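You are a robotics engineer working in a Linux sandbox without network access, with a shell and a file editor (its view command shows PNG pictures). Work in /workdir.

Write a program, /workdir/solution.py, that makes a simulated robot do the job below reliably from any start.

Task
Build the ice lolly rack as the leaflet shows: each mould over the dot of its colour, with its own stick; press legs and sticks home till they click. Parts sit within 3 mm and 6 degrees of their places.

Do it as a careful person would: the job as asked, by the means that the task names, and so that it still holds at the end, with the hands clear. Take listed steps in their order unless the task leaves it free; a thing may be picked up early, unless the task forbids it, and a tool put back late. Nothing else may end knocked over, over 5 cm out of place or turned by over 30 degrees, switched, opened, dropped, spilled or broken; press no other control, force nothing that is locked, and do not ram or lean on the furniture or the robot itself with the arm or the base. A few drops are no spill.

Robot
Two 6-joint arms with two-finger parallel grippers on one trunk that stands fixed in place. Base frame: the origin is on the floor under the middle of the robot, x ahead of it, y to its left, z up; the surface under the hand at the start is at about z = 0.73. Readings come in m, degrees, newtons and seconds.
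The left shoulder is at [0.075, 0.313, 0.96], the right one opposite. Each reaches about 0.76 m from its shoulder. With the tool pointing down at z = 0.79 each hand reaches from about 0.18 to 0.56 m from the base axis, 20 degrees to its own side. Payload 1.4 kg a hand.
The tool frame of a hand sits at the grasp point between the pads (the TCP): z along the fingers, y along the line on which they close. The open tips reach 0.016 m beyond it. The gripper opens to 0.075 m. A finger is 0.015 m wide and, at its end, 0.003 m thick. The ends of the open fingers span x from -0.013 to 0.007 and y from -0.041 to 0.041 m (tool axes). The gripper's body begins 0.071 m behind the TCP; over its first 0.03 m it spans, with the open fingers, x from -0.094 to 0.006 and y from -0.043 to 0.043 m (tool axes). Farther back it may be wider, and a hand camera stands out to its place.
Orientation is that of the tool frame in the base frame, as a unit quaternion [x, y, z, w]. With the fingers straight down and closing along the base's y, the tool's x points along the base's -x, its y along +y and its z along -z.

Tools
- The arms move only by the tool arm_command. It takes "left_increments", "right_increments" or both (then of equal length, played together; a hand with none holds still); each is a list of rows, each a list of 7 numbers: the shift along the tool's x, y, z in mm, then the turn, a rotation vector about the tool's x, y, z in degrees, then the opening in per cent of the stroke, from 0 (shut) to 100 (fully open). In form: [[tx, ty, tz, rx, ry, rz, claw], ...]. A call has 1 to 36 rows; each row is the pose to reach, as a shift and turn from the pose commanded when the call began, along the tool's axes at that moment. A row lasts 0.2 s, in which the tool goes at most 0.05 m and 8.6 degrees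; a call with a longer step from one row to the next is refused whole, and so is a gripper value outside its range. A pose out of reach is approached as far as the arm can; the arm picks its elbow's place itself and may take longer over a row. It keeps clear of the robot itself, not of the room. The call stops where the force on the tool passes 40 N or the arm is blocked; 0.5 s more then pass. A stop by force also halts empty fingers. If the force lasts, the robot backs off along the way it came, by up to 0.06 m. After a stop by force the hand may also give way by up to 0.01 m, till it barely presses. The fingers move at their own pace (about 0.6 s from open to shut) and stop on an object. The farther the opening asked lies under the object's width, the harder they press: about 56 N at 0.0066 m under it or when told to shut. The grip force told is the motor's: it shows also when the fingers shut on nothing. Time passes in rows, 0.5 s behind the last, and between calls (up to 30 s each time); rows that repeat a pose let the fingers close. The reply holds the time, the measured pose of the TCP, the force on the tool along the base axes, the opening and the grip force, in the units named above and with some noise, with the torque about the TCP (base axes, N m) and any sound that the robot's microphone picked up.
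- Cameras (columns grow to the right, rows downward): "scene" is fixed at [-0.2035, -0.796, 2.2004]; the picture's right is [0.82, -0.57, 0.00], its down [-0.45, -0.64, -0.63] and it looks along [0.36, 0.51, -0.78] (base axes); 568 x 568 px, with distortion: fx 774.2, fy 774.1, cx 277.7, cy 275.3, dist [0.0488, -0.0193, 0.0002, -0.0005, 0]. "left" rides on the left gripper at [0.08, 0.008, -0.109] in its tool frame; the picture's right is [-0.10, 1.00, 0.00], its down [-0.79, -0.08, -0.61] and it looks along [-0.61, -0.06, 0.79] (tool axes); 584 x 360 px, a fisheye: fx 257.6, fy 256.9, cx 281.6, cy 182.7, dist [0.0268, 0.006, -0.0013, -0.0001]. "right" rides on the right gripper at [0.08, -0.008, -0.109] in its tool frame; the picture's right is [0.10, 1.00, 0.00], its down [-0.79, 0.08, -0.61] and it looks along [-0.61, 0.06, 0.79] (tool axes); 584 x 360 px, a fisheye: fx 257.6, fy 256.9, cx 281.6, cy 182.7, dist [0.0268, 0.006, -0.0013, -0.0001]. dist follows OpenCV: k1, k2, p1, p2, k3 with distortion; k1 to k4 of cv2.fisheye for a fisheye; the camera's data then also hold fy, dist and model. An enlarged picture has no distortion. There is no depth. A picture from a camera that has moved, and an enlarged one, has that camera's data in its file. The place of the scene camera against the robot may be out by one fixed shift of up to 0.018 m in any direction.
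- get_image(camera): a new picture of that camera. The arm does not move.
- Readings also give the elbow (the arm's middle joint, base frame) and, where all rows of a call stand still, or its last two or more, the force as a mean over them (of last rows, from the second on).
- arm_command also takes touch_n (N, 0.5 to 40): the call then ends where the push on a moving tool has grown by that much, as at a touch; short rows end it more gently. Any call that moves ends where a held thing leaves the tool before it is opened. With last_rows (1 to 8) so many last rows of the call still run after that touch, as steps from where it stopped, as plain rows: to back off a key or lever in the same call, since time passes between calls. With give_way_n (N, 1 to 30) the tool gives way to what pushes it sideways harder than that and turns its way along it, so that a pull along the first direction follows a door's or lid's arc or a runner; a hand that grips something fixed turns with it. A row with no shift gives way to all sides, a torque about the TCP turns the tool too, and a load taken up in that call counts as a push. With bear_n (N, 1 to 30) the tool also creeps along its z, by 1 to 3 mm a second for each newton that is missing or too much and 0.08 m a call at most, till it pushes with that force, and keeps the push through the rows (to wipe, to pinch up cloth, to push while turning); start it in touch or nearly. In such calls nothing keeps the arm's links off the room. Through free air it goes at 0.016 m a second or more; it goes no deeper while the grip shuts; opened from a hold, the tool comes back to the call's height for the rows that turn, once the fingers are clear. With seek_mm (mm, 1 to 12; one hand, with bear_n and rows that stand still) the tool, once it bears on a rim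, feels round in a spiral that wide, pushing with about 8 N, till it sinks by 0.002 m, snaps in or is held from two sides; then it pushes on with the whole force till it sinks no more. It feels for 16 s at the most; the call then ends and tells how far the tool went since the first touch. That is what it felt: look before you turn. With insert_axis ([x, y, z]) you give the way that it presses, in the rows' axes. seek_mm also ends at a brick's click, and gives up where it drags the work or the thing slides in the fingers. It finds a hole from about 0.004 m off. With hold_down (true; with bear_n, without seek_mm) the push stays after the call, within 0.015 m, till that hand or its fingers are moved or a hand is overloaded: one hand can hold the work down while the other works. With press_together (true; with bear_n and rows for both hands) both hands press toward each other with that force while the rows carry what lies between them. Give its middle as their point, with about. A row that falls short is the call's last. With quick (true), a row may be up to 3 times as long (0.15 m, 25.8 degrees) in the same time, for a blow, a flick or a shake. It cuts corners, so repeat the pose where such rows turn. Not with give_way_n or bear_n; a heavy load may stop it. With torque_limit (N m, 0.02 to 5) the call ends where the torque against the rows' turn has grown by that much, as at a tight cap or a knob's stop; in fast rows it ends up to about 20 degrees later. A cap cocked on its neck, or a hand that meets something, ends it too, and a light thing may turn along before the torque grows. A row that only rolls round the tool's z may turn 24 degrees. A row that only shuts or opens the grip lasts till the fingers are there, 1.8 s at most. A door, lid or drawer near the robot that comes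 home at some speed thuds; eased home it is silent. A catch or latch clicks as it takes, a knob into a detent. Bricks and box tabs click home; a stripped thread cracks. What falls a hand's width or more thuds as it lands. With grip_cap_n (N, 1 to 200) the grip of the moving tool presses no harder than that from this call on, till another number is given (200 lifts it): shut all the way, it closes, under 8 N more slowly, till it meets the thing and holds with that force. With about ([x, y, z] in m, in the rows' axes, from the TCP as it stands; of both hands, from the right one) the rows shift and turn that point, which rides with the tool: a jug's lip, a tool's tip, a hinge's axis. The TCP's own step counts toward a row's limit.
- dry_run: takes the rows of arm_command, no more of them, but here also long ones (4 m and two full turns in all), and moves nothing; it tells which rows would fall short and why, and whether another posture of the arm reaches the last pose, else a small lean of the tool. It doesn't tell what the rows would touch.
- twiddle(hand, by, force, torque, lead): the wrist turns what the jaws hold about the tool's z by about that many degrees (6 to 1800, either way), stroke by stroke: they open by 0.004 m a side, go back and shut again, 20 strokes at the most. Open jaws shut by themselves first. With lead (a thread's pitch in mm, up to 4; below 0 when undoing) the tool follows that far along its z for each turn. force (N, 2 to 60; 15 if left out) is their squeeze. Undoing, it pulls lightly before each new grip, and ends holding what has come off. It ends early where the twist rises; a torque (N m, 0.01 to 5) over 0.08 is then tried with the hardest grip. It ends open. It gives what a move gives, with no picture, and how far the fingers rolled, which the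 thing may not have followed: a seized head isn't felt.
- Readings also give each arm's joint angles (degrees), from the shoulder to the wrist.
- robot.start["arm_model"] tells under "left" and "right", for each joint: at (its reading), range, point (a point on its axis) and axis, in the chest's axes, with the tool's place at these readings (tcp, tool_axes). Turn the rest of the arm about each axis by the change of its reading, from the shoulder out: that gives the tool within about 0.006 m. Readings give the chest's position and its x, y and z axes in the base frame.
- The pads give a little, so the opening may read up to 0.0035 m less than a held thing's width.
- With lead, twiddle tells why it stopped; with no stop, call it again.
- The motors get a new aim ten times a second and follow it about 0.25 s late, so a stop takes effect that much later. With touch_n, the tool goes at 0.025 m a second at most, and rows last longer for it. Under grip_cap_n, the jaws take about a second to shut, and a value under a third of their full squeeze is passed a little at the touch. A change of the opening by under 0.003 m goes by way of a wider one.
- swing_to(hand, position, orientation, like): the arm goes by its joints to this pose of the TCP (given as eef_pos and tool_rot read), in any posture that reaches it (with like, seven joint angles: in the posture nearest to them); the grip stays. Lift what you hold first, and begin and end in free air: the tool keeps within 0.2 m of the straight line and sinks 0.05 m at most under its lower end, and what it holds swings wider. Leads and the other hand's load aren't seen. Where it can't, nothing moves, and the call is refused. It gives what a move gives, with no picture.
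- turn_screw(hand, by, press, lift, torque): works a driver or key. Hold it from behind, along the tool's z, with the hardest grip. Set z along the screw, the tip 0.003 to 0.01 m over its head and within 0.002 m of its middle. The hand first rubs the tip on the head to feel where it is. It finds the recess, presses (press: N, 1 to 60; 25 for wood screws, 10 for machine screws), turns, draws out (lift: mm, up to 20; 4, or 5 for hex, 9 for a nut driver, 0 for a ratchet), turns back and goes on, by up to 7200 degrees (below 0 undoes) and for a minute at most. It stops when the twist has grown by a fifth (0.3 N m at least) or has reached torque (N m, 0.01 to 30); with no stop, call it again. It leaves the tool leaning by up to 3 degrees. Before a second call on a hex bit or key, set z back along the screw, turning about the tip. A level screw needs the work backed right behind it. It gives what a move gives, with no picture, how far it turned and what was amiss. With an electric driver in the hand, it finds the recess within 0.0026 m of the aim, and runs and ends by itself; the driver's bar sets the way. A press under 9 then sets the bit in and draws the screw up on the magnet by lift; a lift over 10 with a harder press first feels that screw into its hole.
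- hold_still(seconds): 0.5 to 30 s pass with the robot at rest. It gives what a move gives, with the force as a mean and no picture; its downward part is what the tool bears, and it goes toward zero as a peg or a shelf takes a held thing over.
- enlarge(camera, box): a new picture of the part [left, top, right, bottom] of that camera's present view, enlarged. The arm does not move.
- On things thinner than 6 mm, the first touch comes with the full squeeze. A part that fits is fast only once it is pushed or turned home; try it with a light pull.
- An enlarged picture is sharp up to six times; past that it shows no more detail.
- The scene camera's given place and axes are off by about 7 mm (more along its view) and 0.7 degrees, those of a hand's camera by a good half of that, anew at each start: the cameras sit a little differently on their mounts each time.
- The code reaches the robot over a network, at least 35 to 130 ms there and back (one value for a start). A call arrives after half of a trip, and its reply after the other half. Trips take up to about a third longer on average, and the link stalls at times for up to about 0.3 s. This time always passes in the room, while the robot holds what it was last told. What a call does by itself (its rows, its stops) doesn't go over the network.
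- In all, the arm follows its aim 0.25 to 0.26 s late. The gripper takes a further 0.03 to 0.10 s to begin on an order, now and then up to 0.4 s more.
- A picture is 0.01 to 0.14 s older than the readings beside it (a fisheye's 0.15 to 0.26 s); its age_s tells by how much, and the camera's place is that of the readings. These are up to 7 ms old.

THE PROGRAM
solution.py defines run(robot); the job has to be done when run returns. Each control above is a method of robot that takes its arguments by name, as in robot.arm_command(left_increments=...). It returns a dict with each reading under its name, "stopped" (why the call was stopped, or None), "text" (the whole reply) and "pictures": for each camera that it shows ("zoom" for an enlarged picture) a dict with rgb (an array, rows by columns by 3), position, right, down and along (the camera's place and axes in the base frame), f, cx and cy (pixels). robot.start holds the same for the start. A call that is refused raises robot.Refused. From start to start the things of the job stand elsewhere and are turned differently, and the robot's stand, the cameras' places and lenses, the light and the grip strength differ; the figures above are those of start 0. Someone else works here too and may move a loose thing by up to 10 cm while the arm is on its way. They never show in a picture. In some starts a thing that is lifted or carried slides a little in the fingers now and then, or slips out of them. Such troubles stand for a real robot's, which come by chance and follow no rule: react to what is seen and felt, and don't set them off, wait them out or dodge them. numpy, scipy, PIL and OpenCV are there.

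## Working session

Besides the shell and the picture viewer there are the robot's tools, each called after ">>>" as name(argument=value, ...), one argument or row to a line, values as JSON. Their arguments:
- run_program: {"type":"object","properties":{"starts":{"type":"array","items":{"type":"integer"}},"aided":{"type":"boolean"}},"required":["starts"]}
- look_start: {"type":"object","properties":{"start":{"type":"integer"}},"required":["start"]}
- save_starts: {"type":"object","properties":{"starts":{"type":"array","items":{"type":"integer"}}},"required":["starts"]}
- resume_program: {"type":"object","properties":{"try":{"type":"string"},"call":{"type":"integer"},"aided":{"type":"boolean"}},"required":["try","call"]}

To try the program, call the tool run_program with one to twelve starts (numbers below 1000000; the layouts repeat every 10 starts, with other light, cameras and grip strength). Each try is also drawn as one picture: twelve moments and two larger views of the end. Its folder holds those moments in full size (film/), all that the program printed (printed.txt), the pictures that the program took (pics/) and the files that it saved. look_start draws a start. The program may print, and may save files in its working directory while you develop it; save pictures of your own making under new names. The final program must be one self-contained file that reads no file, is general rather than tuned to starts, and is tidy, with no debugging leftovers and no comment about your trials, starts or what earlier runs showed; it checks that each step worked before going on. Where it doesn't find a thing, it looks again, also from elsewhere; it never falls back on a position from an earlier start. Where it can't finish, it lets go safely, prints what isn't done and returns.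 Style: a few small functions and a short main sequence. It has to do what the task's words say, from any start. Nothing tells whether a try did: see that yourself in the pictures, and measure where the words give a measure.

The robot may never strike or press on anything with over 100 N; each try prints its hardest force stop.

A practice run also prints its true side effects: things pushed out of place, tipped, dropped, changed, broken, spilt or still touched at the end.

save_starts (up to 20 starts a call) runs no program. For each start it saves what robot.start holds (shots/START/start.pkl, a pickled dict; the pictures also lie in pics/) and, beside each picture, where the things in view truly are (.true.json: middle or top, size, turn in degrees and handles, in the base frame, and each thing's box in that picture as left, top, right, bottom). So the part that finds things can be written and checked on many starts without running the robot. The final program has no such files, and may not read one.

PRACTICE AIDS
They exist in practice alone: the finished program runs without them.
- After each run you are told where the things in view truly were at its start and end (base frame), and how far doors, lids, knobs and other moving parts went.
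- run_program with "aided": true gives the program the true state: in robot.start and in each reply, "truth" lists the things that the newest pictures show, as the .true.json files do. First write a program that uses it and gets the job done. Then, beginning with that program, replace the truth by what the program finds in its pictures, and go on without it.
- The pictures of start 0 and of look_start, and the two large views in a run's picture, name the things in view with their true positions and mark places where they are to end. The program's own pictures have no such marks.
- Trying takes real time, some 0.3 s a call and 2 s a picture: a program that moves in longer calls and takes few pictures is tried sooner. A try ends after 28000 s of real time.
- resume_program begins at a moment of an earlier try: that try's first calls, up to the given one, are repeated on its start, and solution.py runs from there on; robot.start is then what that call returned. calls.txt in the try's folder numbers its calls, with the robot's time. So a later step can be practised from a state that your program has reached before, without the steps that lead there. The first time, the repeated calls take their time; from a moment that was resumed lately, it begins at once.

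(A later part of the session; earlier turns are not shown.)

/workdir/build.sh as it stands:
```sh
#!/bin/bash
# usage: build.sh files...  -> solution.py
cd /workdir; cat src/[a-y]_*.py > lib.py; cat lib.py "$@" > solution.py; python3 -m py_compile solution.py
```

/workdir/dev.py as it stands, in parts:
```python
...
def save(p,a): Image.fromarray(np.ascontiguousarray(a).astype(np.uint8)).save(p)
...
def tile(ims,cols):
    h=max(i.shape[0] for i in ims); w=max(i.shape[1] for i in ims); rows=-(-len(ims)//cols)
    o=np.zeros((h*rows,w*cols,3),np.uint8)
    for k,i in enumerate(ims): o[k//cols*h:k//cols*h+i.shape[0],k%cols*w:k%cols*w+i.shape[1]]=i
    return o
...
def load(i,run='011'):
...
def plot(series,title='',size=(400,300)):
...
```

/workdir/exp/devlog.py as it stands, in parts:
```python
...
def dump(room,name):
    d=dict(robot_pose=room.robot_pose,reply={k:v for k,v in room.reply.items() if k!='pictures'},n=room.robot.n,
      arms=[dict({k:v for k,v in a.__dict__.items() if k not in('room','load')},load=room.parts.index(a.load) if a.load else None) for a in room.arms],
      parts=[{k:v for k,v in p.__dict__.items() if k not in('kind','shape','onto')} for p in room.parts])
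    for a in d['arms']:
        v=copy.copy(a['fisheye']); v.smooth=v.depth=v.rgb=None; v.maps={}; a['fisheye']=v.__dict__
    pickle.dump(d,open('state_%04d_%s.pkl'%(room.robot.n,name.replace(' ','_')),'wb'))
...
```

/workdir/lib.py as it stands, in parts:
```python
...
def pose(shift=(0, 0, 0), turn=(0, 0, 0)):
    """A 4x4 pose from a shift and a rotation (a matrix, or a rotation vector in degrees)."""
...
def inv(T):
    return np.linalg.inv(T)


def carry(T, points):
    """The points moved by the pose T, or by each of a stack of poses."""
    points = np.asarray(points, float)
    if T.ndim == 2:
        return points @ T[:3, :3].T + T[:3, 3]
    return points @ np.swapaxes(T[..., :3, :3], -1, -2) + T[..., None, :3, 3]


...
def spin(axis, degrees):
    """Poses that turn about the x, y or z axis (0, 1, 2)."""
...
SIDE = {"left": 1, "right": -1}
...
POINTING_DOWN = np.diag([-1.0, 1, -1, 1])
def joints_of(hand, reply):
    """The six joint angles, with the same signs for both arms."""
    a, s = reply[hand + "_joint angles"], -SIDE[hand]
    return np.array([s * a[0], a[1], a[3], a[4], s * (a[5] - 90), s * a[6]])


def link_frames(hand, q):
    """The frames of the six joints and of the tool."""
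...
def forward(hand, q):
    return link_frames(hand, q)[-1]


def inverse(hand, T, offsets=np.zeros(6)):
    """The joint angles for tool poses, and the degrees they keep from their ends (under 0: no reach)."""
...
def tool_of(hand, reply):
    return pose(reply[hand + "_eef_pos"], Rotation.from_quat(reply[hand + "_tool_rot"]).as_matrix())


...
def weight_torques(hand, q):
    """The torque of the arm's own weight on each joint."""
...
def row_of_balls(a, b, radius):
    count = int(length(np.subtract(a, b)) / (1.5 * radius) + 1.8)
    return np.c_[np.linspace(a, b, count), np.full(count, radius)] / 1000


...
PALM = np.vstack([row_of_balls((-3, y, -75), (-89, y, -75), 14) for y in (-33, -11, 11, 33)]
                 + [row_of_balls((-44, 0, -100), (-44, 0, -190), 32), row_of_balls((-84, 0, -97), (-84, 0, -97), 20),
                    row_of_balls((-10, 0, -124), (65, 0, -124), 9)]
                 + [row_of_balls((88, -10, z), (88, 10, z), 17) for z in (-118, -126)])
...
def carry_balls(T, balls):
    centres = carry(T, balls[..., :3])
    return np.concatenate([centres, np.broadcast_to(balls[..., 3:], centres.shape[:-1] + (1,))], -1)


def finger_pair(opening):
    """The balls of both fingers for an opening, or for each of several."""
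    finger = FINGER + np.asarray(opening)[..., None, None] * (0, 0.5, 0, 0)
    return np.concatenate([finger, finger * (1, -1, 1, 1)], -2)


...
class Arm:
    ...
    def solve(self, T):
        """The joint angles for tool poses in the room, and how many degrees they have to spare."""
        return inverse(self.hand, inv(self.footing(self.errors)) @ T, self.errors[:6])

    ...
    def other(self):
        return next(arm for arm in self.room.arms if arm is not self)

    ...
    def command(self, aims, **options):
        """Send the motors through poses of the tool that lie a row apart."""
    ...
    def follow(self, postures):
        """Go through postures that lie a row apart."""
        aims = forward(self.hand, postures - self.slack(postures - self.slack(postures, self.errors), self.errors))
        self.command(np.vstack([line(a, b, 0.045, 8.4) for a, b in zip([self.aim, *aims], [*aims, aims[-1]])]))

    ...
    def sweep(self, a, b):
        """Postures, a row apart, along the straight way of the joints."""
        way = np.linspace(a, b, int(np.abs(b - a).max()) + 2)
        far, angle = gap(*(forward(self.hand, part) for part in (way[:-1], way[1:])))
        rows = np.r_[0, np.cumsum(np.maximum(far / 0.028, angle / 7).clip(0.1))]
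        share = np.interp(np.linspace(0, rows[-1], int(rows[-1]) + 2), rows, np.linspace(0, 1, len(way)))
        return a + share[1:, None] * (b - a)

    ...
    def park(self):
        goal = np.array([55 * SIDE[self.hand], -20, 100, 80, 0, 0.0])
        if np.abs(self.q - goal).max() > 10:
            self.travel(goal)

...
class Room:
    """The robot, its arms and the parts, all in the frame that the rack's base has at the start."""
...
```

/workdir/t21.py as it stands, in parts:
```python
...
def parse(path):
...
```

View /workdir/v/a.jpg

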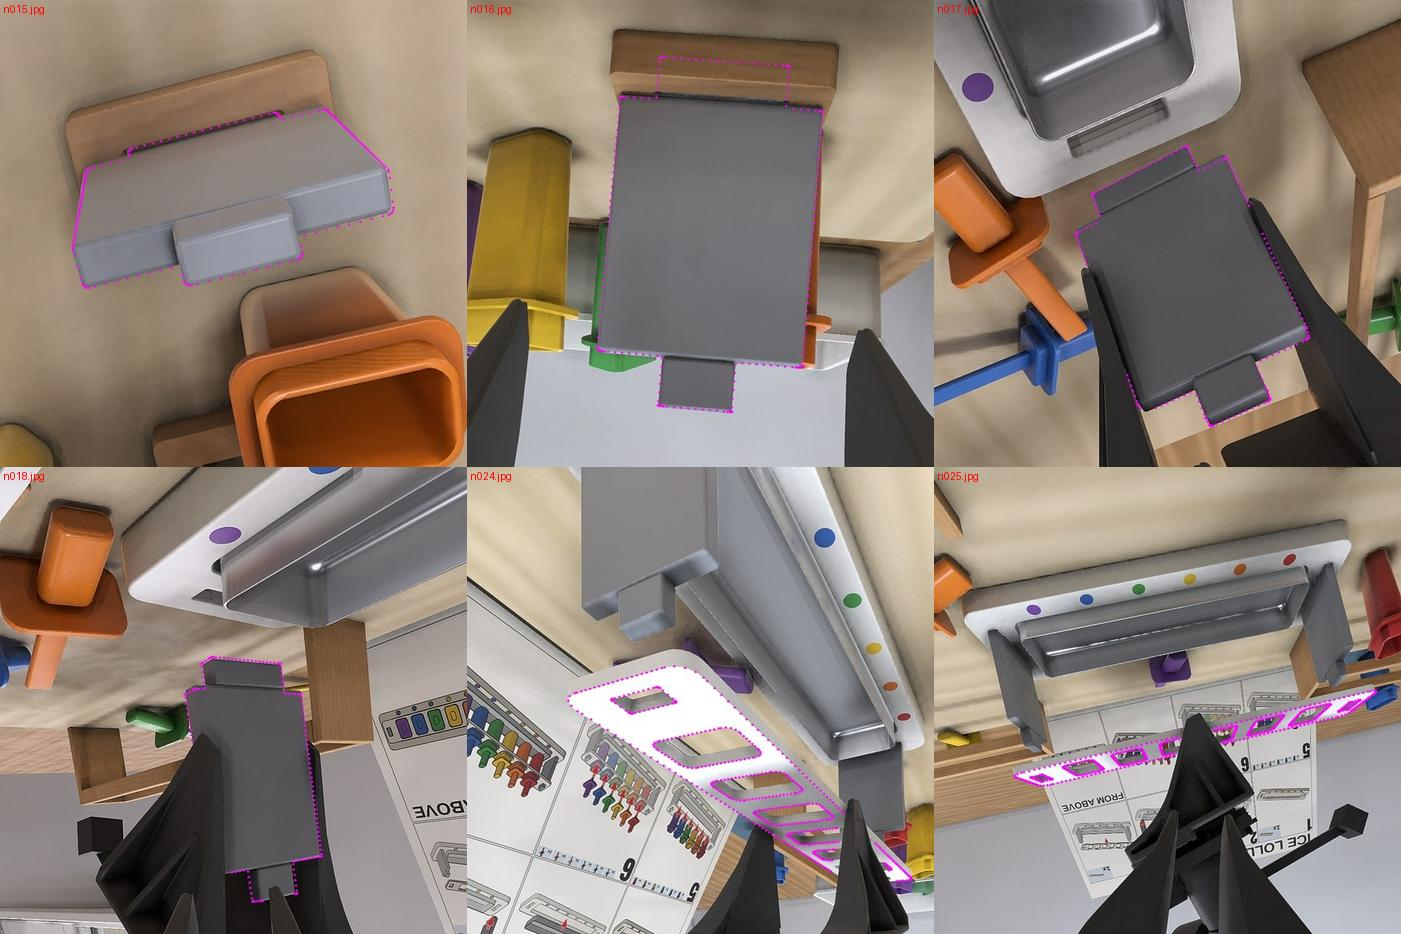

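```bash
cd /workdir; cat > exp/e10.py <<'EOF'
def _run(robot):
    room=Room(robot); out=[]
    for arm in room.arms:
        arm.other.park()
        for T in (pose((.40,.05*SIDE[arm.hand],.93))@spin(2,-30*SIDE[arm.hand])@POINTING_DOWN, pose((.45,.0,.93))@spin(2,-35*SIDE[arm.hand])@spin(1,-40)@spin(2,50)@POINTING_DOWN):
            q0=arm.solve(T)[0]; arm.follow(arm.sweep(arm.q,q0)); a0=inverse(arm.hand,arm.aim)[0]; rows=[]
            for s in [*np.arange(0,1.01,.125),*np.arange(.875,-1.01,-.125),*np.arange(-.875,.51,.125)]:
                arm.command(np.array([forward(arm.hand,a0+s)]*2)); rows.append((s,*(inverse(arm.hand,tool_of(arm.hand,room.reply))[0]-a0)))
            out.append((arm.hand,q0,np.array(rows)))
    pickle.dump(out,open('stairs.pkl','wb'))
EOF
./build.sh exp/devlog.py exp/e10.py
```

```text
(no output)
```

>>> run_program(
  starts=[1,2,3,4],
)

```text
start 1: the program ran to its end; ended at 168 s after 156 calls; force stops 0; side effects: none; picture: runs/020_start1/film.png
truly, at the start (base frame, m): drip pan middle [0.404, -0.433, 0.752], turned -110.0 degrees; rack plate middle [0.38, -0.06, 0.756], turned -90.0 degrees; lolly mould middle [0.337, 0.254, 0.781], turned -26.0 degrees; lolly mould middle [0.521, 0.132, 0.781], turned -67.0 degrees; lolly mould middle [0.701, 0.274, 0.77], turned -3.0 degrees; lolly mould middle [0.392, 0.361, 0.781], turned -41.0 degrees; lolly mould middle [0.714, 0.323, 0.743], turned -33.0 degrees; lolly mould middle [0.537, 0.35, 0.781], turned 156.0 degrees; rack leg middle [0.425, 0.275, 0.791], turned -90.0 degrees; rack leg middle [0.425, 0.195, 0.791], turned -90.0 degrees; lolly stick middle [0.615, -0.033, 0.758], turned 176.0 degrees; lolly stick middle [0.683, -0.466, 0.742], turned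 -172.0 degrees; lolly stick middle [0.603, -0.118, 0.758], turned -98.0 degrees; lolly stick middle [0.473, -0.253, 0.758], turned -164.0 degrees; lolly stick middle [0.678, -0.656, 0.747], turned 146.0 degrees; lolly stick middle [0.568, -0.255, 0.758], turned 158.0 degrees
truly, at the end (base frame, m): drip pan middle [0.404, -0.433, 0.752], turned -110.0 degrees; rack plate middle [0.38, -0.06, 0.756], turned -90.0 degrees; lolly mould middle [0.337, 0.254, 0.781], turned -26.0 degrees; lolly mould middle [0.521, 0.132, 0.781], turned -67.0 degrees; lolly mould middle [0.701, 0.274, 0.77], turned -3.0 degrees; lolly mould middle [0.392, 0.361, 0.781], turned -41.0 degrees; lolly mould middle [0.714, 0.323, 0.743], turned -33.0 degrees; lolly mould middle [0.537, 0.35, 0.781], turned 156.0 degrees; rack leg middle [0.425, 0.275, 0.791], turned -90.0 degrees; rack leg middle [0.425, 0.195, 0.791], turned -90.0 degrees; lolly stick middle [0.615, -0.033, 0.758], turned 176.0 degrees; lolly stick middle [0.683, -0.466, 0.742], turned -172.0 degrees; lolly stick middle [0.603, -0.118, 0.758], turned -98.0 degrees; lolly stick middle [0.473, -0.253, 0.758], turned -164.0 degrees; lolly stick middle [0.678, -0.656, 0.747], turned 146.0 degrees; lolly stick middle [0.568, -0.255, 0.758], turned 158.0 degrees

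start 2: the program ran to its end; ended at 169 s after 156 calls; force stops 0; side effects: none; picture: runs/020_start2/film.png
truly, at the start (base frame, m): drip pan middle [0.394, -0.444, 0.752], turned 100.0 degrees; rack plate middle [0.33, -0.06, 0.756], turned -90.0 degrees; lolly mould middle [0.482, 0.267, 0.781], turned 18.0 degrees; lolly mould middle [0.299, 0.149, 0.781], turned -180.0 degrees; lolly mould middle [0.633, 0.218, 0.77], turned 75.0 degrees; lolly mould middle [0.549, 0.04, 0.781], turned -29.0 degrees; lolly mould middle [0.473, 0.336, 0.781], turned 179.0 degrees; lolly mould middle [0.366, 0.351, 0.781], turned 161.0 degrees; rack leg middle [0.375, 0.275, 0.791], turned -90.0 degrees; rack leg middle [0.375, 0.195, 0.791], turned -90.0 degrees; lolly stick middle [0.482, -0.427, 0.758], turned -54.0 degrees; lolly stick middle [0.477, -0.259, 0.758], turned 18.0 degrees; lolly stick middle [0.606, -0.489, 0.747], turned 108.0 degrees; lolly stick middle [0.647, -0.316, 0.746], turned -85.0 degrees; lolly stick middle [0.369, -0.206, 0.758], turned 139.0 degrees; lolly stick middle [0.602, -0.411, 0.76], turned -175.0 degrees
truly, at the end (base frame, m): drip pan middle [0.394, -0.444, 0.752], turned 100.0 degrees; rack plate middle [0.33, -0.06, 0.756], turned -90.0 degrees; lolly mould middle [0.482, 0.267, 0.781], turned 18.0 degrees; lolly mould middle [0.299, 0.149, 0.781], turned -180.0 degrees; lolly mould middle [0.633, 0.218, 0.77], turned 75.0 degrees; lolly mould middle [0.549, 0.04, 0.781], turned -29.0 degrees; lolly mould middle [0.473, 0.336, 0.781], turned 179.0 degrees; lolly mould middle [0.366, 0.351, 0.781], turned 161.0 degrees; rack leg middle [0.375, 0.275, 0.791], turned -90.0 degrees; rack leg middle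 [0.375, 0.195, 0.791], turned -90.0 degrees; lolly stick middle [0.482, -0.427, 0.758], turned -54.0 degrees; lolly stick middle [0.477, -0.259, 0.758], turned 18.0 degrees; lolly stick middle [0.606, -0.489, 0.747], turned 108.0 degrees; lolly stick middle [0.647, -0.316, 0.746], turned -85.0 degrees; lolly stick middle [0.369, -0.206, 0.758], turned 139.0 degrees; lolly stick middle [0.602, -0.411, 0.76], turned -175.0 degrees

start 3: the program ran to its end; ended at 173 s after 156 calls; force stops 0; side effects: none; picture: runs/020_start3/film.png
truly, at the start (base frame, m): drip pan middle [0.305, -0.334, 0.752], turned 85.0 degrees; rack plate middle [0.33, 0.04, 0.756], turned -90.0 degrees; lolly mould middle [0.614, 0.493, 0.775], turned -7.0 degrees; lolly mould middle [0.503, 0.413, 0.754], turned -96.0 degrees; lolly mould middle [0.599, 0.299, 0.782], turned 13.0 degrees; lolly mould middle [0.393, 0.435, 0.781], turned -53.0 degrees; lolly mould middle [0.55, 0.019, 0.781], turned -70.0 degrees; lolly mould middle [0.46, 0.329, 0.781], turned 137.0 degrees; rack leg middle [0.375, 0.375, 0.791], turned -90.0 degrees; rack leg middle [0.375, 0.295, 0.791], turned -90.0 degrees; lolly stick middle [0.483, -0.285, 0.758], turned -167.0 degrees; lolly stick middle [0.398, -0.144, 0.758], turned -156.0 degrees; lolly stick middle [0.471, -0.437, 0.756], turned -172.0 degrees; lolly stick middle [0.536, -0.089, 0.758], turned 50.0 degrees; lolly stick middle [0.468, -0.169, 0.758], turned -161.0 degrees; lolly stick middle [0.477, -0.358, 0.758], turned 35.0 degrees
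truly, at the end (base frame, m): drip pan middle [0.305, -0.334, 0.752], turned 85.0 degrees; rack plate middle [0.33, 0.04, 0.756], turned -90.0 degrees; lolly mould middle [0.614, 0.493, 0.775], turned -7.0 degrees; lolly mould middle [0.503, 0.413, 0.754], turned -96.0 degrees; lolly mould middle [0.599, 0.299, 0.782], turned 13.0 degrees; lolly mould middle [0.393, 0.435, 0.781], turned -53.0 degrees; lolly mould middle [0.55, 0.019, 0.781], turned -70.0 degrees; lolly mould middle [0.46, 0.329, 0.781], turned 137.0 degrees; rack leg middle [0.375, 0.375, 0.791], turned -90.0 degrees; rack leg middle [0.375, 0.295, 0.791], turned -90.0 degrees; lolly stick middle [0.483, -0.285, 0.758], turned -167.0 degrees; lolly stick middle [0.398, -0.144, 0.758], turned -156.0 degrees; lolly stick middle [0.471, -0.437, 0.756], turned -172.0 degrees; lolly stick middle [0.536, -0.089, 0.758], turned 50.0 degrees; lolly stick middle [0.468, -0.169, 0.758], turned -161.0 degrees; lolly stick middle [0.477, -0.358, 0.758], turned 35.0 degrees

start 4: the program ran to its end; ended at 168 s after 157 calls; force stops 0; side effects: none; picture: runs/020_start4/film.png
truly, at the start (base frame, m): drip pan middle [0.42, -0.31, 0.752], turned -90.0 degrees; rack plate middle [0.38, -0.01, 0.756], turned -90.0 degrees; lolly mould middle [0.7, 0.415, 0.77], turned 130.0 degrees; lolly mould middle [0.5, 0.441, 0.776], turned 4.0 degrees; lolly mould middle [0.692, 0.266, 0.77], turned 143.0 degrees; lolly mould middle [0.411, 0.413, 0.781], turned 69.0 degrees; lolly mould middle [0.558, 0.4, 0.782], turned 22.0 degrees; lolly mould middle [0.597, 0.006, 0.781], turned -141.0 degrees; rack leg middle [0.425, 0.325, 0.791], turned -90.0 degrees; rack leg middle [0.425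, 0.245, 0.791], turned -90.0 degrees; lolly stick middle [0.499, -0.332, 0.758], turned 146.0 degrees; lolly stick middle [0.601, -0.063, 0.758], turned -154.0 degrees; lolly stick middle [0.516, -0.233, 0.758], turned -18.0 degrees; lolly stick middle [0.684, -0.417, 0.747], turned 94.0 degrees; lolly stick middle [0.594, -0.124, 0.758], turned -151.0 degrees; lolly stick middle [0.521, -0.405, 0.758], turned -150.0 degrees
truly, at the end (base frame, m): drip pan middle [0.42, -0.31, 0.752], turned -90.0 degrees; rack plate middle [0.38, -0.01, 0.756], turned -90.0 degrees; lolly mould middle [0.7, 0.415, 0.77], turned 130.0 degrees; lolly mould middle [0.5, 0.441, 0.776], turned 4.0 degrees; lolly mould middle [0.692, 0.266, 0.77], turned 143.0 degrees; lolly mould middle [0.411, 0.413, 0.781], turned 69.0 degrees; lolly mould middle [0.558, 0.4, 0.782], turned 22.0 degrees; lolly mould middle [0.597, 0.006, 0.781], turned -141.0 degrees; rack leg middle [0.425, 0.325, 0.791], turned -90.0 degrees; rack leg middle [0.425, 0.245, 0.791], turned -90.0 degrees; lolly stick middle [0.499, -0.332, 0.758], turned 146.0 degrees; lolly stick middle [0.601, -0.063, 0.758], turned -154.0 degrees; lolly stick middle [0.516, -0.233, 0.758], turned -18.0 degrees; lolly stick middle [0.684, -0.417, 0.747], turned 94.0 degrees; lolly stick middle [0.594, -0.124, 0.758], turned -151.0 degrees; lolly stick middle [0.521, -0.405, 0.758], turned -150.0 degrees
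```

```bash
cd /workdir; cat > t29.py <<'EOF'
from dev import *
ims=[]
for s in (1,2,3,4):
    D=pickle.load(open(f'runs/020_start{s}/stairs.pkl','rb'))
    for hand,q0,R in D:
        lag=R[:,:1]-R[:,1:]
        up=lag[-4:].mean(0); down=lag[20:25].mean(0)
        print(s,hand,'half band',(up-down)/2,'mid',(up+down)/2,'tau',weight_torques(hand,q0))
    if s<3:
      for j in range(6): ims.append(plot([(R[:,0],R[:,1+j]) for _,_,R in D],f'J{j+1}',(330,280)))
save('v/a.png',tile(ims,4))
EOF
python3 t29.py
```

```text
1 left half band [ 0.14  0.26 -0.17  0.17  0.11  0.16] mid [ 0.05  0.22 -0.44  0.21 -0.04 -0.09] tau [ 0.   11.54  5.15 -0.01 -0.01  0.  ]
1 left half band [ 0.2   0.26 -0.02  0.12  0.22  0.1 ] mid [ 0.01  0.08 -0.19  0.   -0.03  0.03] tau [ 0.    9.43  6.16  1.13 -0.06  0.04]
1 right half band [ 0.17  0.23 -0.11  0.08  0.17  0.18] mid [-0.09 -0.03  0.08 -0.1  -0.09  0.02] tau [ 0.   11.54  5.15 -0.01  0.01 -0.  ]
1 right half band [0.14 0.26 0.04 0.05 0.16 0.2 ] mid [ 0.03 -0.02  0.11 -0.1   0.08  0.07] tau [ 0.    9.53  6.17  1.12 -0.08  0.04]
2 left half band [ 0.14 -0.11  0.31 -0.16  0.11  0.22] mid [ 0.05  0.01 -0.2   0.18  0.03  0.08] tau [ 0.   11.54  5.15 -0.01 -0.01  0.  ]
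2 left half band [ 0.23  0.44 -0.19  0.14  0.33  0.18] mid [-0.09  0.08 -0.16  0.1   0.05 -0.  ] tau [ 0.    9.43  6.16  1.13 -0.06  0.04]
2 right half band [ 0.15  0.3  -0.35  0.32  0.21  0.22] mid [-0.04 -0.45  0.93 -0.55  0.04  0.01] tau [ 0.   11.54  5.15 -0.01  0.01 -0.  ]
2 right half band [0.14 0.22 0.03 0.06 0.13 0.21] mid [-0.05 -0.2   0.43 -0.33  0.03 -0.04] tau [ 0.    9.53  6.17  1.12 -0.08  0.04]
3 left half band [ 0.11  0.22 -0.28  0.19  0.16  0.26] mid [ 0.01 -0.19  0.02  0.04  0.03  0.01] tau [ 0.   11.54  5.15 -0.01 -0.01  0.  ]
3 left half band [0.13 0.27 0.04 0.04 0.11 0.19] mid [ 0.02 -0.1  -0.04 -0.05  0.08 -0.02] tau [ 0.    9.43  6.16  1.13 -0.06  0.04]
3 right half band [ 0.15  0.27 -0.14  0.16  0.09  0.25] mid [ 0.03 -0.2   0.64 -0.39 -0.12 -0.01] tau [ 0.   11.54  5.15 -0.01  0.01 -0.  ]
3 right half band [0.13 0.24 0.07 0.16 0.16 0.26] mid [ 0.1  -0.14  0.22 -0.08  0.01  0.04] tau [ 0.    9.53  6.17  1.12 -0.08  0.04]
4 left half band [ 0.14  0.23 -0.01  0.04  0.11  0.19] mid [ 0.04  0.03 -0.11  0.02  0.   -0.03] tau [ 0.   11.54  5.15 -0.01 -0.01  0.  ]
4 left half band [0.15 0.31 0.01 0.13 0.11 0.17] mid [ 0.02  0.13 -0.26  0.12  0.03 -0.  ] tau [ 0.    9.43  6.16  1.13 -0.06  0.04]
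4 right half band [ 0.17  0.08 -0.13  0.47  0.15  0.25] mid [ 0.05 -0.22  0.12  3.29  0.07  0.1 ] tau [ 0.   11.54  5.15 -0.01  0.01 -0.  ]
4 right half band [0.17 0.34 0.01 0.04 0.22 0.21] mid [ 0.07 -0.18  0.09 -0.05  0.03 -0.03] tau [ 0.    9.53  6.17  1.12 -0.08  0.04]
```

View /workdir/v/a.png

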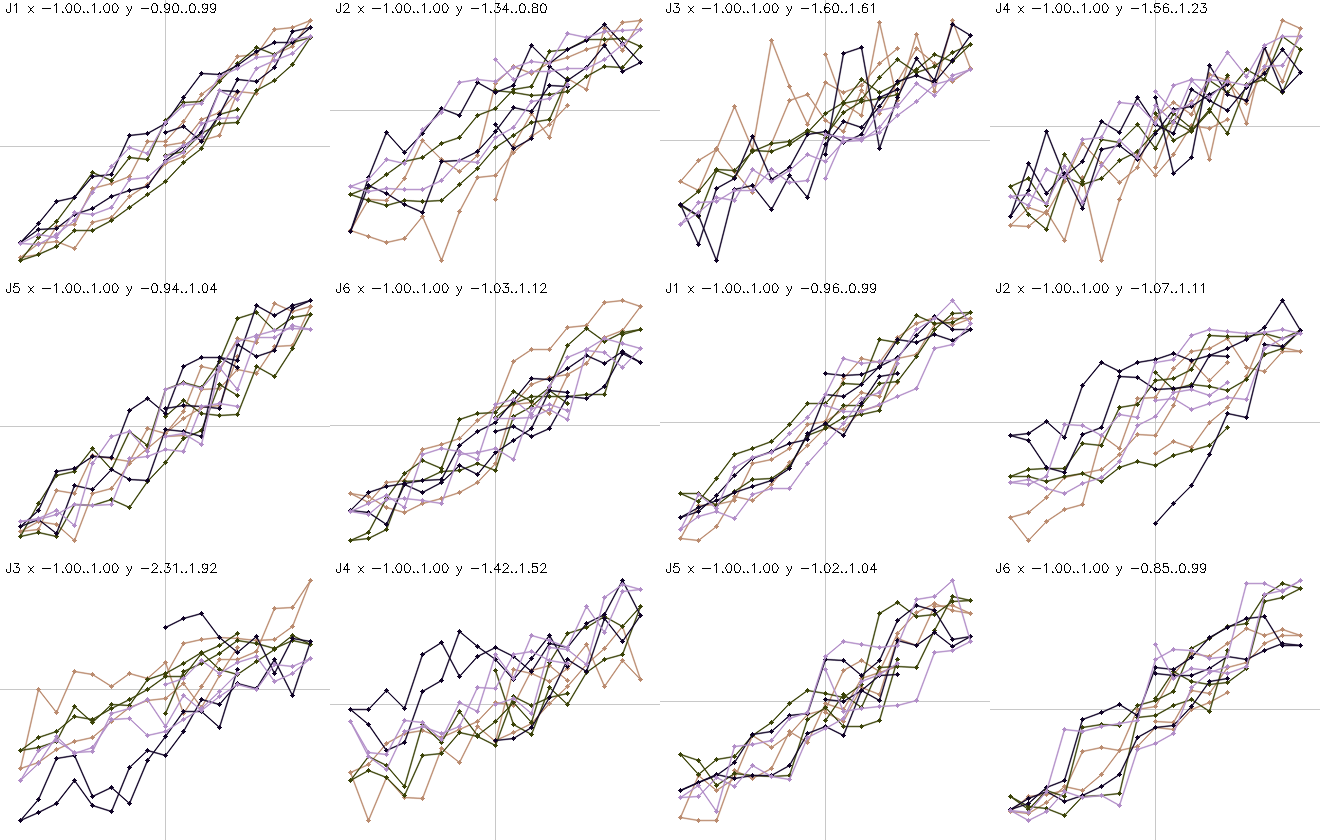

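```bash
cd /workdir; ls -la --time-style=full-iso runs/020_start1 | head; cat > t29.py <<'EOF'
from t21 import *
ims=[]
for s in (1,2):
    D=pickle.load(open(f'runs/020_start{s}/stairs.pkl','rb')); P=[d for d in parse(f'runs/020_start{s}/replies.txt') if d['name']=='arm_command' and list(d['args'].values())[0][0]==2]
    print(len(P),sum(len(R) for _,_,R in D)); k=0; S=[]
    for hand,q0,R in D:
        Q=np.array([joints_of(hand,d) for d in P[k:k+len(R)]]); E=np.array([d[hand+'_eef_pos'] for d in P[k:k+len(R)]]); k+=len(R); S.append((R[:,0],Q-Q.mean(0)))
        if s==1 and len(S)==1: print(np.c_[R[:,0],Q,(E-E[0])*1e3,(E-forward(hand,Q)[:,:3,3])*1e3])
    for j in range(6): ims.append(plot([(x,Q[:,j]) for x,Q in S],f'J{j+1}',(330,280)))
save('v/a.png',tile(ims,4))
EOF
python3 t29.py
```

```text
total 1472
drwxr-xr-x  4 agent agent    4096 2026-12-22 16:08:05.174029255 +0000 .
drwxr-xr-x 51 agent agent    4096 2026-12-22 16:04:18.802020982 +0000 ..
-rw-r--r--  1 agent agent    3545 1970-01-01 00:00:00.000000000 +0000 calls.txt
drwxr-xr-x  2 agent agent    4096 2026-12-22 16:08:05.110029253 +0000 film
-rw-r--r--  1 agent agent 1243818 1970-01-01 00:00:00.000000000 +0000 film.png
-rw-r--r--  1 agent agent       0 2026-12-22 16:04:19.926021023 +0000 log.txt
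drwxr-xr-x  2 agent agent    4096 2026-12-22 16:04:19.418206802 +0000 pics
-rw-r--r--  1 agent agent       0 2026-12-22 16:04:19.385715884 +0000 printed.txt
-rw-r--r--  1 agent agent  133718 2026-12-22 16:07:48.033983177 +0000 replies.txt
148 148
[[  0.   -35.5   47.4   49.4   83.3    0.6   -5.4    0.     0.     0.    -0.11  -0.13   0.11]
 [  0.12 -35.5   47.9   48.8   83.8    0.5   -5.4    0.     0.2   -0.6   -0.13  -0.27   0.47]
 [  0.25 -35.4   48.    48.8   83.9    0.9   -5.2   -0.2    0.8   -1.8    0.22   0.27  -0.16]
 [  0.38 -35.3   47.9   49.9   83.4    0.9   -5.2   -1.3    2.1   -5.3    0.24  -0.12  -0.04]
 [  0.5  -35.2   48.4   48.9   84.3    1.    -5.    -1.2    3.    -4.4    0.3    0.09   0.03]
 [  0.62 -35.1   48.3   49.7   83.8    1.1   -5.    -2.     3.6   -7.3   -0.1   -0.13  -0.34]
 [  0.75 -34.8   48.8   49.1   84.6    1.3   -4.7   -1.9    5.7   -7.6    0.11  -0.34  -0.02]
 [  0.88 -34.8   48.7   50.    84.2    1.3   -4.7   -3.1    7.1   -9.9    0.25   0.13   0.46]
 [  1.   -34.6   49.    49.3   84.9    1.6   -4.4   -3.     7.9   -8.9    0.29  -0.01   0.41]
 [  0.88 -34.7   49.    49.    85.     1.6   -4.5   -2.9    7.5   -8.1    0.27   0.64   0.1 ]
 [  0.75 -34.7   48.8   49.2   84.5    1.6   -4.5   -1.8    6.4   -8.1    0.17   0.38  -0.12]
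 [  0.62 -34.8   48.6   49.7   83.9    1.3   -4.6   -1.4    5.3   -8.9   -0.1   -0.34   0.03]
 [  0.5  -34.8   48.7   49.    84.4    1.3   -4.6   -1.     4.8   -6.6   -0.07  -0.58   0.14]
 [  0.38 -35.1   48.5   48.9   84.2    1.    -4.8   -0.4    3.4   -4.8    0.3   -0.03   0.42]
 [  0.25 -35.2   48.4   49.1   83.8    1.1   -4.9   -0.2    2.2   -5.6    0.32   0.23  -0.04]
 [  0.12 -35.3   48.4   48.6   83.9    0.8   -5.     0.6    0.9   -4.    -0.07  -0.3   -0.26]
 [  0.   -35.5   48.3   48.7   83.7    0.5   -5.4    0.3    0.    -3.6   -0.28  -0.15  -0.01]
 [ -0.12 -35.5   47.8   48.8   83.4    0.6   -5.5    1.4   -1.1   -0.8    0.06  -0.26  -0.13]
 [ -0.25 -35.8   47.7   48.7   83.2    0.3   -5.7    1.5   -2.8    0.3    0.03  -0.03   0.08]
 [ -0.38 -35.8   47.7   48.2   83.3    0.3   -5.8    2.1   -3.9    1.8   -0.46  -0.25  -0.31]
 [ -0.5  -35.9   47.7   47.9   83.3    0.3   -5.8    2.9   -5.     3.2   -0.09  -0.12  -0.01]
 [ -0.62 -36.2   47.5   47.9   83.1   -0.    -6.     2.9   -6.7    4.2    0.05  -0.05  -0.27]
 [ -0.75 -36.2   47.5   48.    82.9    0.1   -6.     3.2   -7.2    4.2    0.13  -0.03   0.22]
 [ -0.88 -36.4   47.3   47.7   82.7   -0.2   -6.2    4.1   -8.9    6.3   -0.13   0.08  -0.08]
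 [ -1.   -36.4   47.2   47.6   82.7   -0.2   -6.2    4.5   -9.3    7.7   -0.05  -0.08   0.23]
 [ -0.88 -36.3   47.    48.1   82.5   -0.3   -6.2    4.1   -8.3    7.    -0.38  -0.42   0.11]
 [ -0.75 -36.3   47.    48.1   82.8   -0.3   -6.3    3.2   -7.5    7.    -0.23  -0.3   -0.07]
 [ -0.62 -36.3   46.9   49.    82.3   -0.3   -6.3    2.6   -7.1    4.3    0.04  -0.54   0.2 ]
 [ -0.5  -36.2   47.1   48.3   83.     0.1   -6.2    2.    -6.1    5.6    0.07   0.43  -0.17]
 [ -0.38 -36.1   47.    49.3   82.4    0.1   -6.2    1.3   -5.3    2.3   -0.25   0.02  -0.08]
 [ -0.25 -35.9   47.3   49.    82.9    0.4   -6.1    0.9   -4.2    2.    -0.12  -0.11   0.26]
 [ -0.12 -35.9   47.4   48.8   83.2    0.3   -6.1    0.7   -3.6    2.1   -0.01  -0.09   0.13]
 [  0.   -35.6   47.7   48.9   83.3    0.6   -5.9    0.5   -2.2   -0.2   -0.33  -0.44   0.2 ]
 [  0.12 -35.7   47.8   48.8   83.5    0.6   -5.5    0.2   -1.4   -1.     0.08   0.38  -0.41]
 [  0.25 -35.5   48.    48.9   83.8    0.8   -5.3   -0.9    0.2   -2.1   -0.22   0.12  -0.01]
 [  0.38 -35.5   48.    49.4   83.7    0.8   -5.3   -1.6    0.9   -3.9    0.23   0.     0.05]
 [  0.5  -35.2   48.2   49.4   83.9    1.1   -5.    -1.7    2.9   -5.6    0.01   0.19  -0.47]]
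148 148
```

View /workdir/v/a.png

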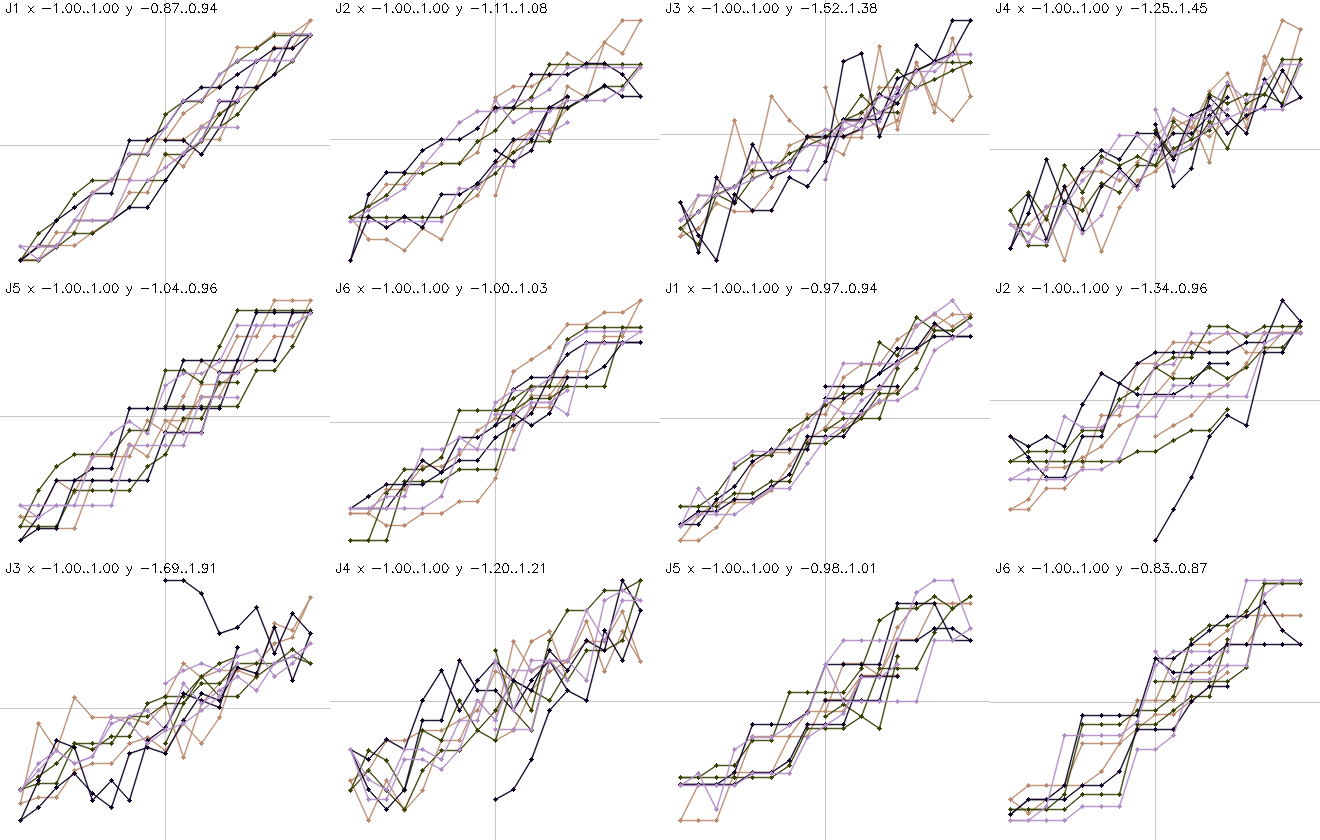

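```bash
cd /workdir; grep -h "out of reach" runs/0*/replies.txt | sed -E 's/rows? [0-9, -]+//g' | sort | uniq -c; cat > t30.py <<'EOF'
from t21 import *
def selfgap(hand,q):
    fr=np.array(link_frames(hand,q))
    hb=np.concatenate([carry_balls(fr[-1],finger_pair(.03)),carry_balls(fr[-1],PALM)],-2)
    up=carry_balls(fr[1],row_of_balls((0,0,0),(0,0,264),0.1)*(1,1,1,0)) if 0 else carry_balls(fr[1],np.c_[np.zeros((28,2)),np.linspace(0,.264,28),np.zeros(28)])
    d=cdist(hb[:,:3],up[:,:3])-hb[:,3:]
    i,j=np.unravel_index(d.argmin(),d.shape)
    return d.min(),j*10,carry(inv(fr[-1]),hb[i,:3])*1e3
out=[]
for run in sorted(glob.glob('runs/0[12]*/replies.txt')):
    try: R=parse(run)
    except Exception as e: continue
    for d in R:
        for hand in SIDE:
            if hand+'_increments' in d['args'] and hand+'_eef_pos' in d:
                g=selfgap(hand,joints_of(hand,d)); out.append((g[0],run[5:17],d['n'],hand,joints_of(hand,d),g[1],g[2],any("body" in str(k)+str(v) for k,v in d.items())))
out.sort(key=lambda o:o[0])
for o in out[:14]: print(*o)
for o in out:
    if o[-1]: print('TRIP',*o)
print(np.percentile([o[4][2] for o in out],[50,90,99,100]))
EOF
python3 t30.py; cat > t31.py <<'EOF'
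import json,sys
for s in (20,22,23,24,25,27,29):
    last=None
    for l in open(f'/workdir/runs/019_start{s}/truth.jsonl'):
        n,tr=json.loads(l)
        tr=tr['things'] if isinstance(tr,dict) else tr
        cur=[(t['centre'],t.get('yaw_deg',t.get('yaw')),t.get('tilt_deg',t.get('tilt'))) for t in tr if t['name']=='rack leg' and abs(t['centre'][2]-.7965)<.0022]
        if cur and cur!=last and n>190: print(s,n,cur); last=cur
EOF
python3 t31.py | head -60; head -c 900 runs/019_start25/truth.jsonl
```

```text
      2 left hand out of reach, approached as far as the arm can: (: joint 4 at its end (1 is at the shoulder); short by 0.006 m and 6.0 degrees)
      1 left hand out of reach, approached as far as the arm can: (: joint 4 at its end (1 is at the shoulder); short by 0.007 m and 7.0 degrees)
      1 left hand out of reach, approached as far as the arm can: (: joint 4 at its end (1 is at the shoulder); short by 0.008 m and 7.0 degrees)
      1 left hand out of reach, approached as far as the arm can: (: joint 4 at its end (1 is at the shoulder); short by 0.009 m and 2.0 degrees)
      1 left hand out of reach, approached as far as the arm can: (: joint 4 at its end (1 is at the shoulder); short by 0.009 m and 7.0 degrees)
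      3 left hand out of reach, approached as far as the arm can: (: joint 4 at its end (1 is at the shoulder); short by 0.01 m and 0.0 degrees)
      2 left hand out of reach, approached as far as the arm can: (: joint 4 at its end (1 is at the shoulder); short by 0.013 m and 1.0 degrees)
      1 left hand out of reach, approached as far as the arm can: (: joint 4 at its end (1 is at the shoulder); short by 0.013 m and 6.0 degrees)
      1 left hand out of reach, approached as far as the arm can: (: joint 4 at its end (1 is at the shoulder); short by 0.019 m and 0.0 degrees)
      1 left hand out of reach, approached as far as the arm can: (: joint 4 at its end (1 is at the shoulder); short by 0.019 m and 1.0 degrees)
      2 left hand out of reach, approached as far as the arm can: (: joint 4 at its end (1 is at the shoulder); short by 0.02 m and 1.0 degrees)
      1 left hand out of reach, approached as far as the arm can: (: joint 4 at its end (1 is at the shoulder); short by 0.025 m and 5.0 degrees)
      1 left hand out of reach, approached as far as the arm can: (: joint 4 at its end (1 is at the shoulder); short by 0.038 m and 3.0 degrees)
      1 left hand out of reach, approached as far as the arm can: (: the arm can't take that pose from this posture; short by 0.032 m and 5.0 degrees)
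      1 left hand out of reach, approached as far as the arm can: (: the arm can't take that pose from this posture; short by 0.042 m and 5.0 degrees)
      1 left hand out of reach, approached as far as the arm can: (: the arm would meet the robot's body; short by 0.002 m and 9.0 degrees)
      1 left hand out of reach, approached as far as the arm can: (: the arm would meet the robot's body; short by 0.003 m and 3.0 degrees)
      1 left hand out of reach, approached as far as the arm can: (: the arm would meet the robot's body; short by 0.009 m and 0.0 degrees)
0.030170457560609848 019_start27/ 509 left [ 60.3   4.7 147.6  72.8  65.1  -7.1] 110 [  88.   10. -126.] True
0.042926777006139345 019_start26/ 356 left [ -4.9 -30.3 142.5  41.3  39.9   1.4] 0 [  88.   10. -126.] True
0.04642194699303216 019_start26/ 355 left [ -4.3 -28.6 141.3  42.9  39.8  -1.1] 10 [  88.   10. -126.] False
0.05463988492594657 019_start22/ 579 left [ 29.1   0.9 131.1  64.6  58.8   5.1] 80 [  88.   10. -126.] False
0.06586572094361061 019_start26/ 367 left [ 21.2  -0.3 150.3  34.9  61.2 -31.3] 50 [  88.   10. -126.] False
0.06801451347058475 019_start26/ 359 left [ 22.1  -0.5 151.3  36.2  61.  -34.3] 60 [  88.   10. -126.] False
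0.0690311874206544 019_start29/ 87 right [ 42.8 -34.5 143.9  31.2   3.2  19.6] 0 [  88.  -10. -126.] False
0.0709555226624817 019_start29/ 474 left [ 24.1  26.2 128.6  71.8  66.3  -9.3] 130 [  88.   10. -126.] False
0.07116614235964747 019_start29/ 477 left [ 24.2  26.2 128.5  71.8  66.3  -9.3] 130 [  88.   10. -126.] False
0.07299141784796603 019_start27/ 503 left [ 37.1 -37.7 119.4  79.6  43.2  -5.7] 150 [  88.   10. -126.] False
0.07412946998404249 013_start7/r 221 left [-41.2 -13.2 138.3  36.  -26.4 -14.8] 0 [  88.   10. -126.] False
0.07500215051597905 013_start7/r 218 left [-41.3 -12.7 137.9  36.4 -26.5 -14.9] 0 [  88.   10. -126.] False
0.07635660743173894 019_start26/ 500 right [ -3.  -39.1 155.3  47.6  -2.8 -72.4] 0 [ -3.  33. -75.] False
0.07642137384705416 019_start26/ 503 right [ -3.  -39.1 155.3  47.6  -2.8 -72.5] 0 [ -3.  33. -75.] False
TRIP 0.030170457560609848 019_start27/ 509 left [ 60.3   4.7 147.6  72.8  65.1  -7.1] 110 [  88.   10. -126.] True
TRIP 0.042926777006139345 019_start26/ 356 left [ -4.9 -30.3 142.5  41.3  39.9   1.4] 0 [  88.   10. -126.] True
TRIP 0.15783936123791248 019_start29/ 431 left [-40.   16.6 136.9  20.  -13.1 -37.2] 0 [  88.   10. -126.] True
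[ 88.8  123.   152.53 168.2 ]
20 310 [([0.454, 0.227, 0.797], 90.0, 0)]
20 316 [([0.454, 0.226, 0.797], 90.0, 0)]
20 319 [([0.454, 0.227, 0.797], 90.0, 0)]
20 337 [([0.454, 0.226, 0.797], 90.0, 0)]
20 470 [([0.454, 0.226, 0.797], 89.0, 1)]
22 235 [([0.455, 0.077, 0.796], -90.0, 0)]
22 278 [([0.455, 0.077, 0.796], -91.0, 0), ([0.453, -0.197, 0.796], -90.0, 0)]
22 318 [([0.455, 0.073, 0.797], -90.0, 0), ([0.453, -0.201, 0.796], -90.0, 0)]
22 336 [([0.455, 0.073, 0.796], -90.0, 0), ([0.453, -0.201, 0.796], -90.0, 0)]
23 235 [([0.454, 0.177, 0.796], 90.0, 0)]
23 307 [([0.453, 0.177, 0.796], 90.0, 0), ([0.453, -0.097, 0.796], -90.0, 0)]
23 348 [([0.454, 0.177, 0.797], 90.0, 0), ([0.453, -0.097, 0.797], -90.0, 0)]
23 387 [([0.453, 0.177, 0.797], 90.0, 0), ([0.452, -0.097, 0.797], -90.0, 0)]
23 400 [([0.455, 0.176, 0.797], 90.0, 3), ([0.454, -0.098, 0.797], -90.0, 3)]
23 412 [([0.454, 0.177, 0.797], 90.0, 0), ([0.453, -0.098, 0.796], -90.0, 0)]
24 308 [([0.503, 0.127, 0.796], -90.0, 0)]
24 347 [([0.503, 0.126, 0.796], -90.0, 0), ([0.505, -0.148, 0.796], -89.0, 0)]
24 390 [([0.503, 0.127, 0.796], -90.0, 0), ([0.505, -0.147, 0.797], -90.0, 0)]
24 408 [([0.503, 0.128, 0.796], -90.0, 0), ([0.506, -0.146, 0.797], -88.0, 1)]
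25 215 [([0.456, 0.127, 0.796], 90.0, 0)]
25 268 [([0.456, 0.127, 0.796], 90.0, 0), ([0.456, -0.147, 0.796], -89.0, 0)]
25 310 [([0.457, 0.125, 0.797], 90.0, 4), ([0.455, -0.149, 0.797], -90.0, 4)]
25 350 [([0.456, 0.127, 0.797], 90.0, 0), ([0.456, -0.147, 0.797], -90.0, 0)]
25 367 [([0.456, 0.127, 0.797], 89.0, 0), ([0.456, -0.147, 0.797], -91.0, 0)]
25 385 [([0.457, 0.122, 0.796], 90.0, 0), ([0.456, -0.152, 0.796], -90.0, 0)]
27 282 [([0.406, 0.127, 0.796], 90.0, 0)]
27 376 [([0.406, 0.127, 0.796], 89.0, 0), ([0.403, -0.147, 0.796], -90.0, 0)]
27 419 [([0.408, 0.125, 0.797], 89.0, 0), ([0.403, -0.149, 0.797], -91.0, 0)]
27 438 [([0.408, 0.126, 0.797], 89.0, 0), ([0.403, -0.148, 0.796], -91.0, 0)]
27 472 [([0.408, 0.126, 0.796], 89.0, 0), ([0.403, -0.148, 0.796], -91.0, 0)]
27 539 [([0.406, 0.125, 0.797], 89.0, 3), ([0.401, -0.149, 0.797], -91.0, 3)]
29 259 [([0.356, 0.077, 0.796], -90.0, 0)]
29 300 [([0.356, 0.077, 0.796], -90.0, 0), ([0.355, -0.197, 0.797], -90.0, 0)]
29 341 [([0.356, 0.077, 0.797], -90.0, 0), ([0.355, -0.197, 0.797], -90.0, 0)]
29 374 [([0.356, 0.077, 0.796], -90.0, 0), ([0.355, -0.197, 0.797], -90.0, 0)]
[5, [{"name": "drip pan", "centre": [0.461, -0.433, 0.752], "size": [0.24, 0.056, 0.023], "yaw": -85.0, "tilt": 0, "foot_top_z": [0.741, 0.764]}, {"name": "rack plate", "centre": [0.33, -0.01, 0.756], "size": [0.298, 0.056, 0.006], "yaw": -90.0, "tilt": 0, "foot_top_z": [0.753, 0.759]}, {"name": "lolly mould", "centre": [0.46, 0.188, 0.781], "size": [0.03, 0.048, 0.08], "yaw": -69.0, "tilt": 0, "foot_top_z": [0.741, 0.821]}, {"name": "lolly mould", "centre": [0.358, 0.29, 0.781], "size": [0.03, 0.048, 0.08], "yaw": -91.0, "tilt": 0, "foot_top_z": [0.741, 0.821]}, {"name": "lolly mould", "centre": [0.449, 0.315, 0.781], "size": [0.03, 0.048, 0.08], "yaw":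 -54.0, "tilt": 0, "foot_top_z": [0.741, 0.821]}, {"name": "lolly mould", "centre": [0.425, 0.438, 0.777], "size": [0.03, 0.048, 0.08], "yaw": -152.0, "tilt": 21, "foot_top_z": [0.729, 0.824]}, {"name": "lolly mould", "centre": [0.645, 0.
```

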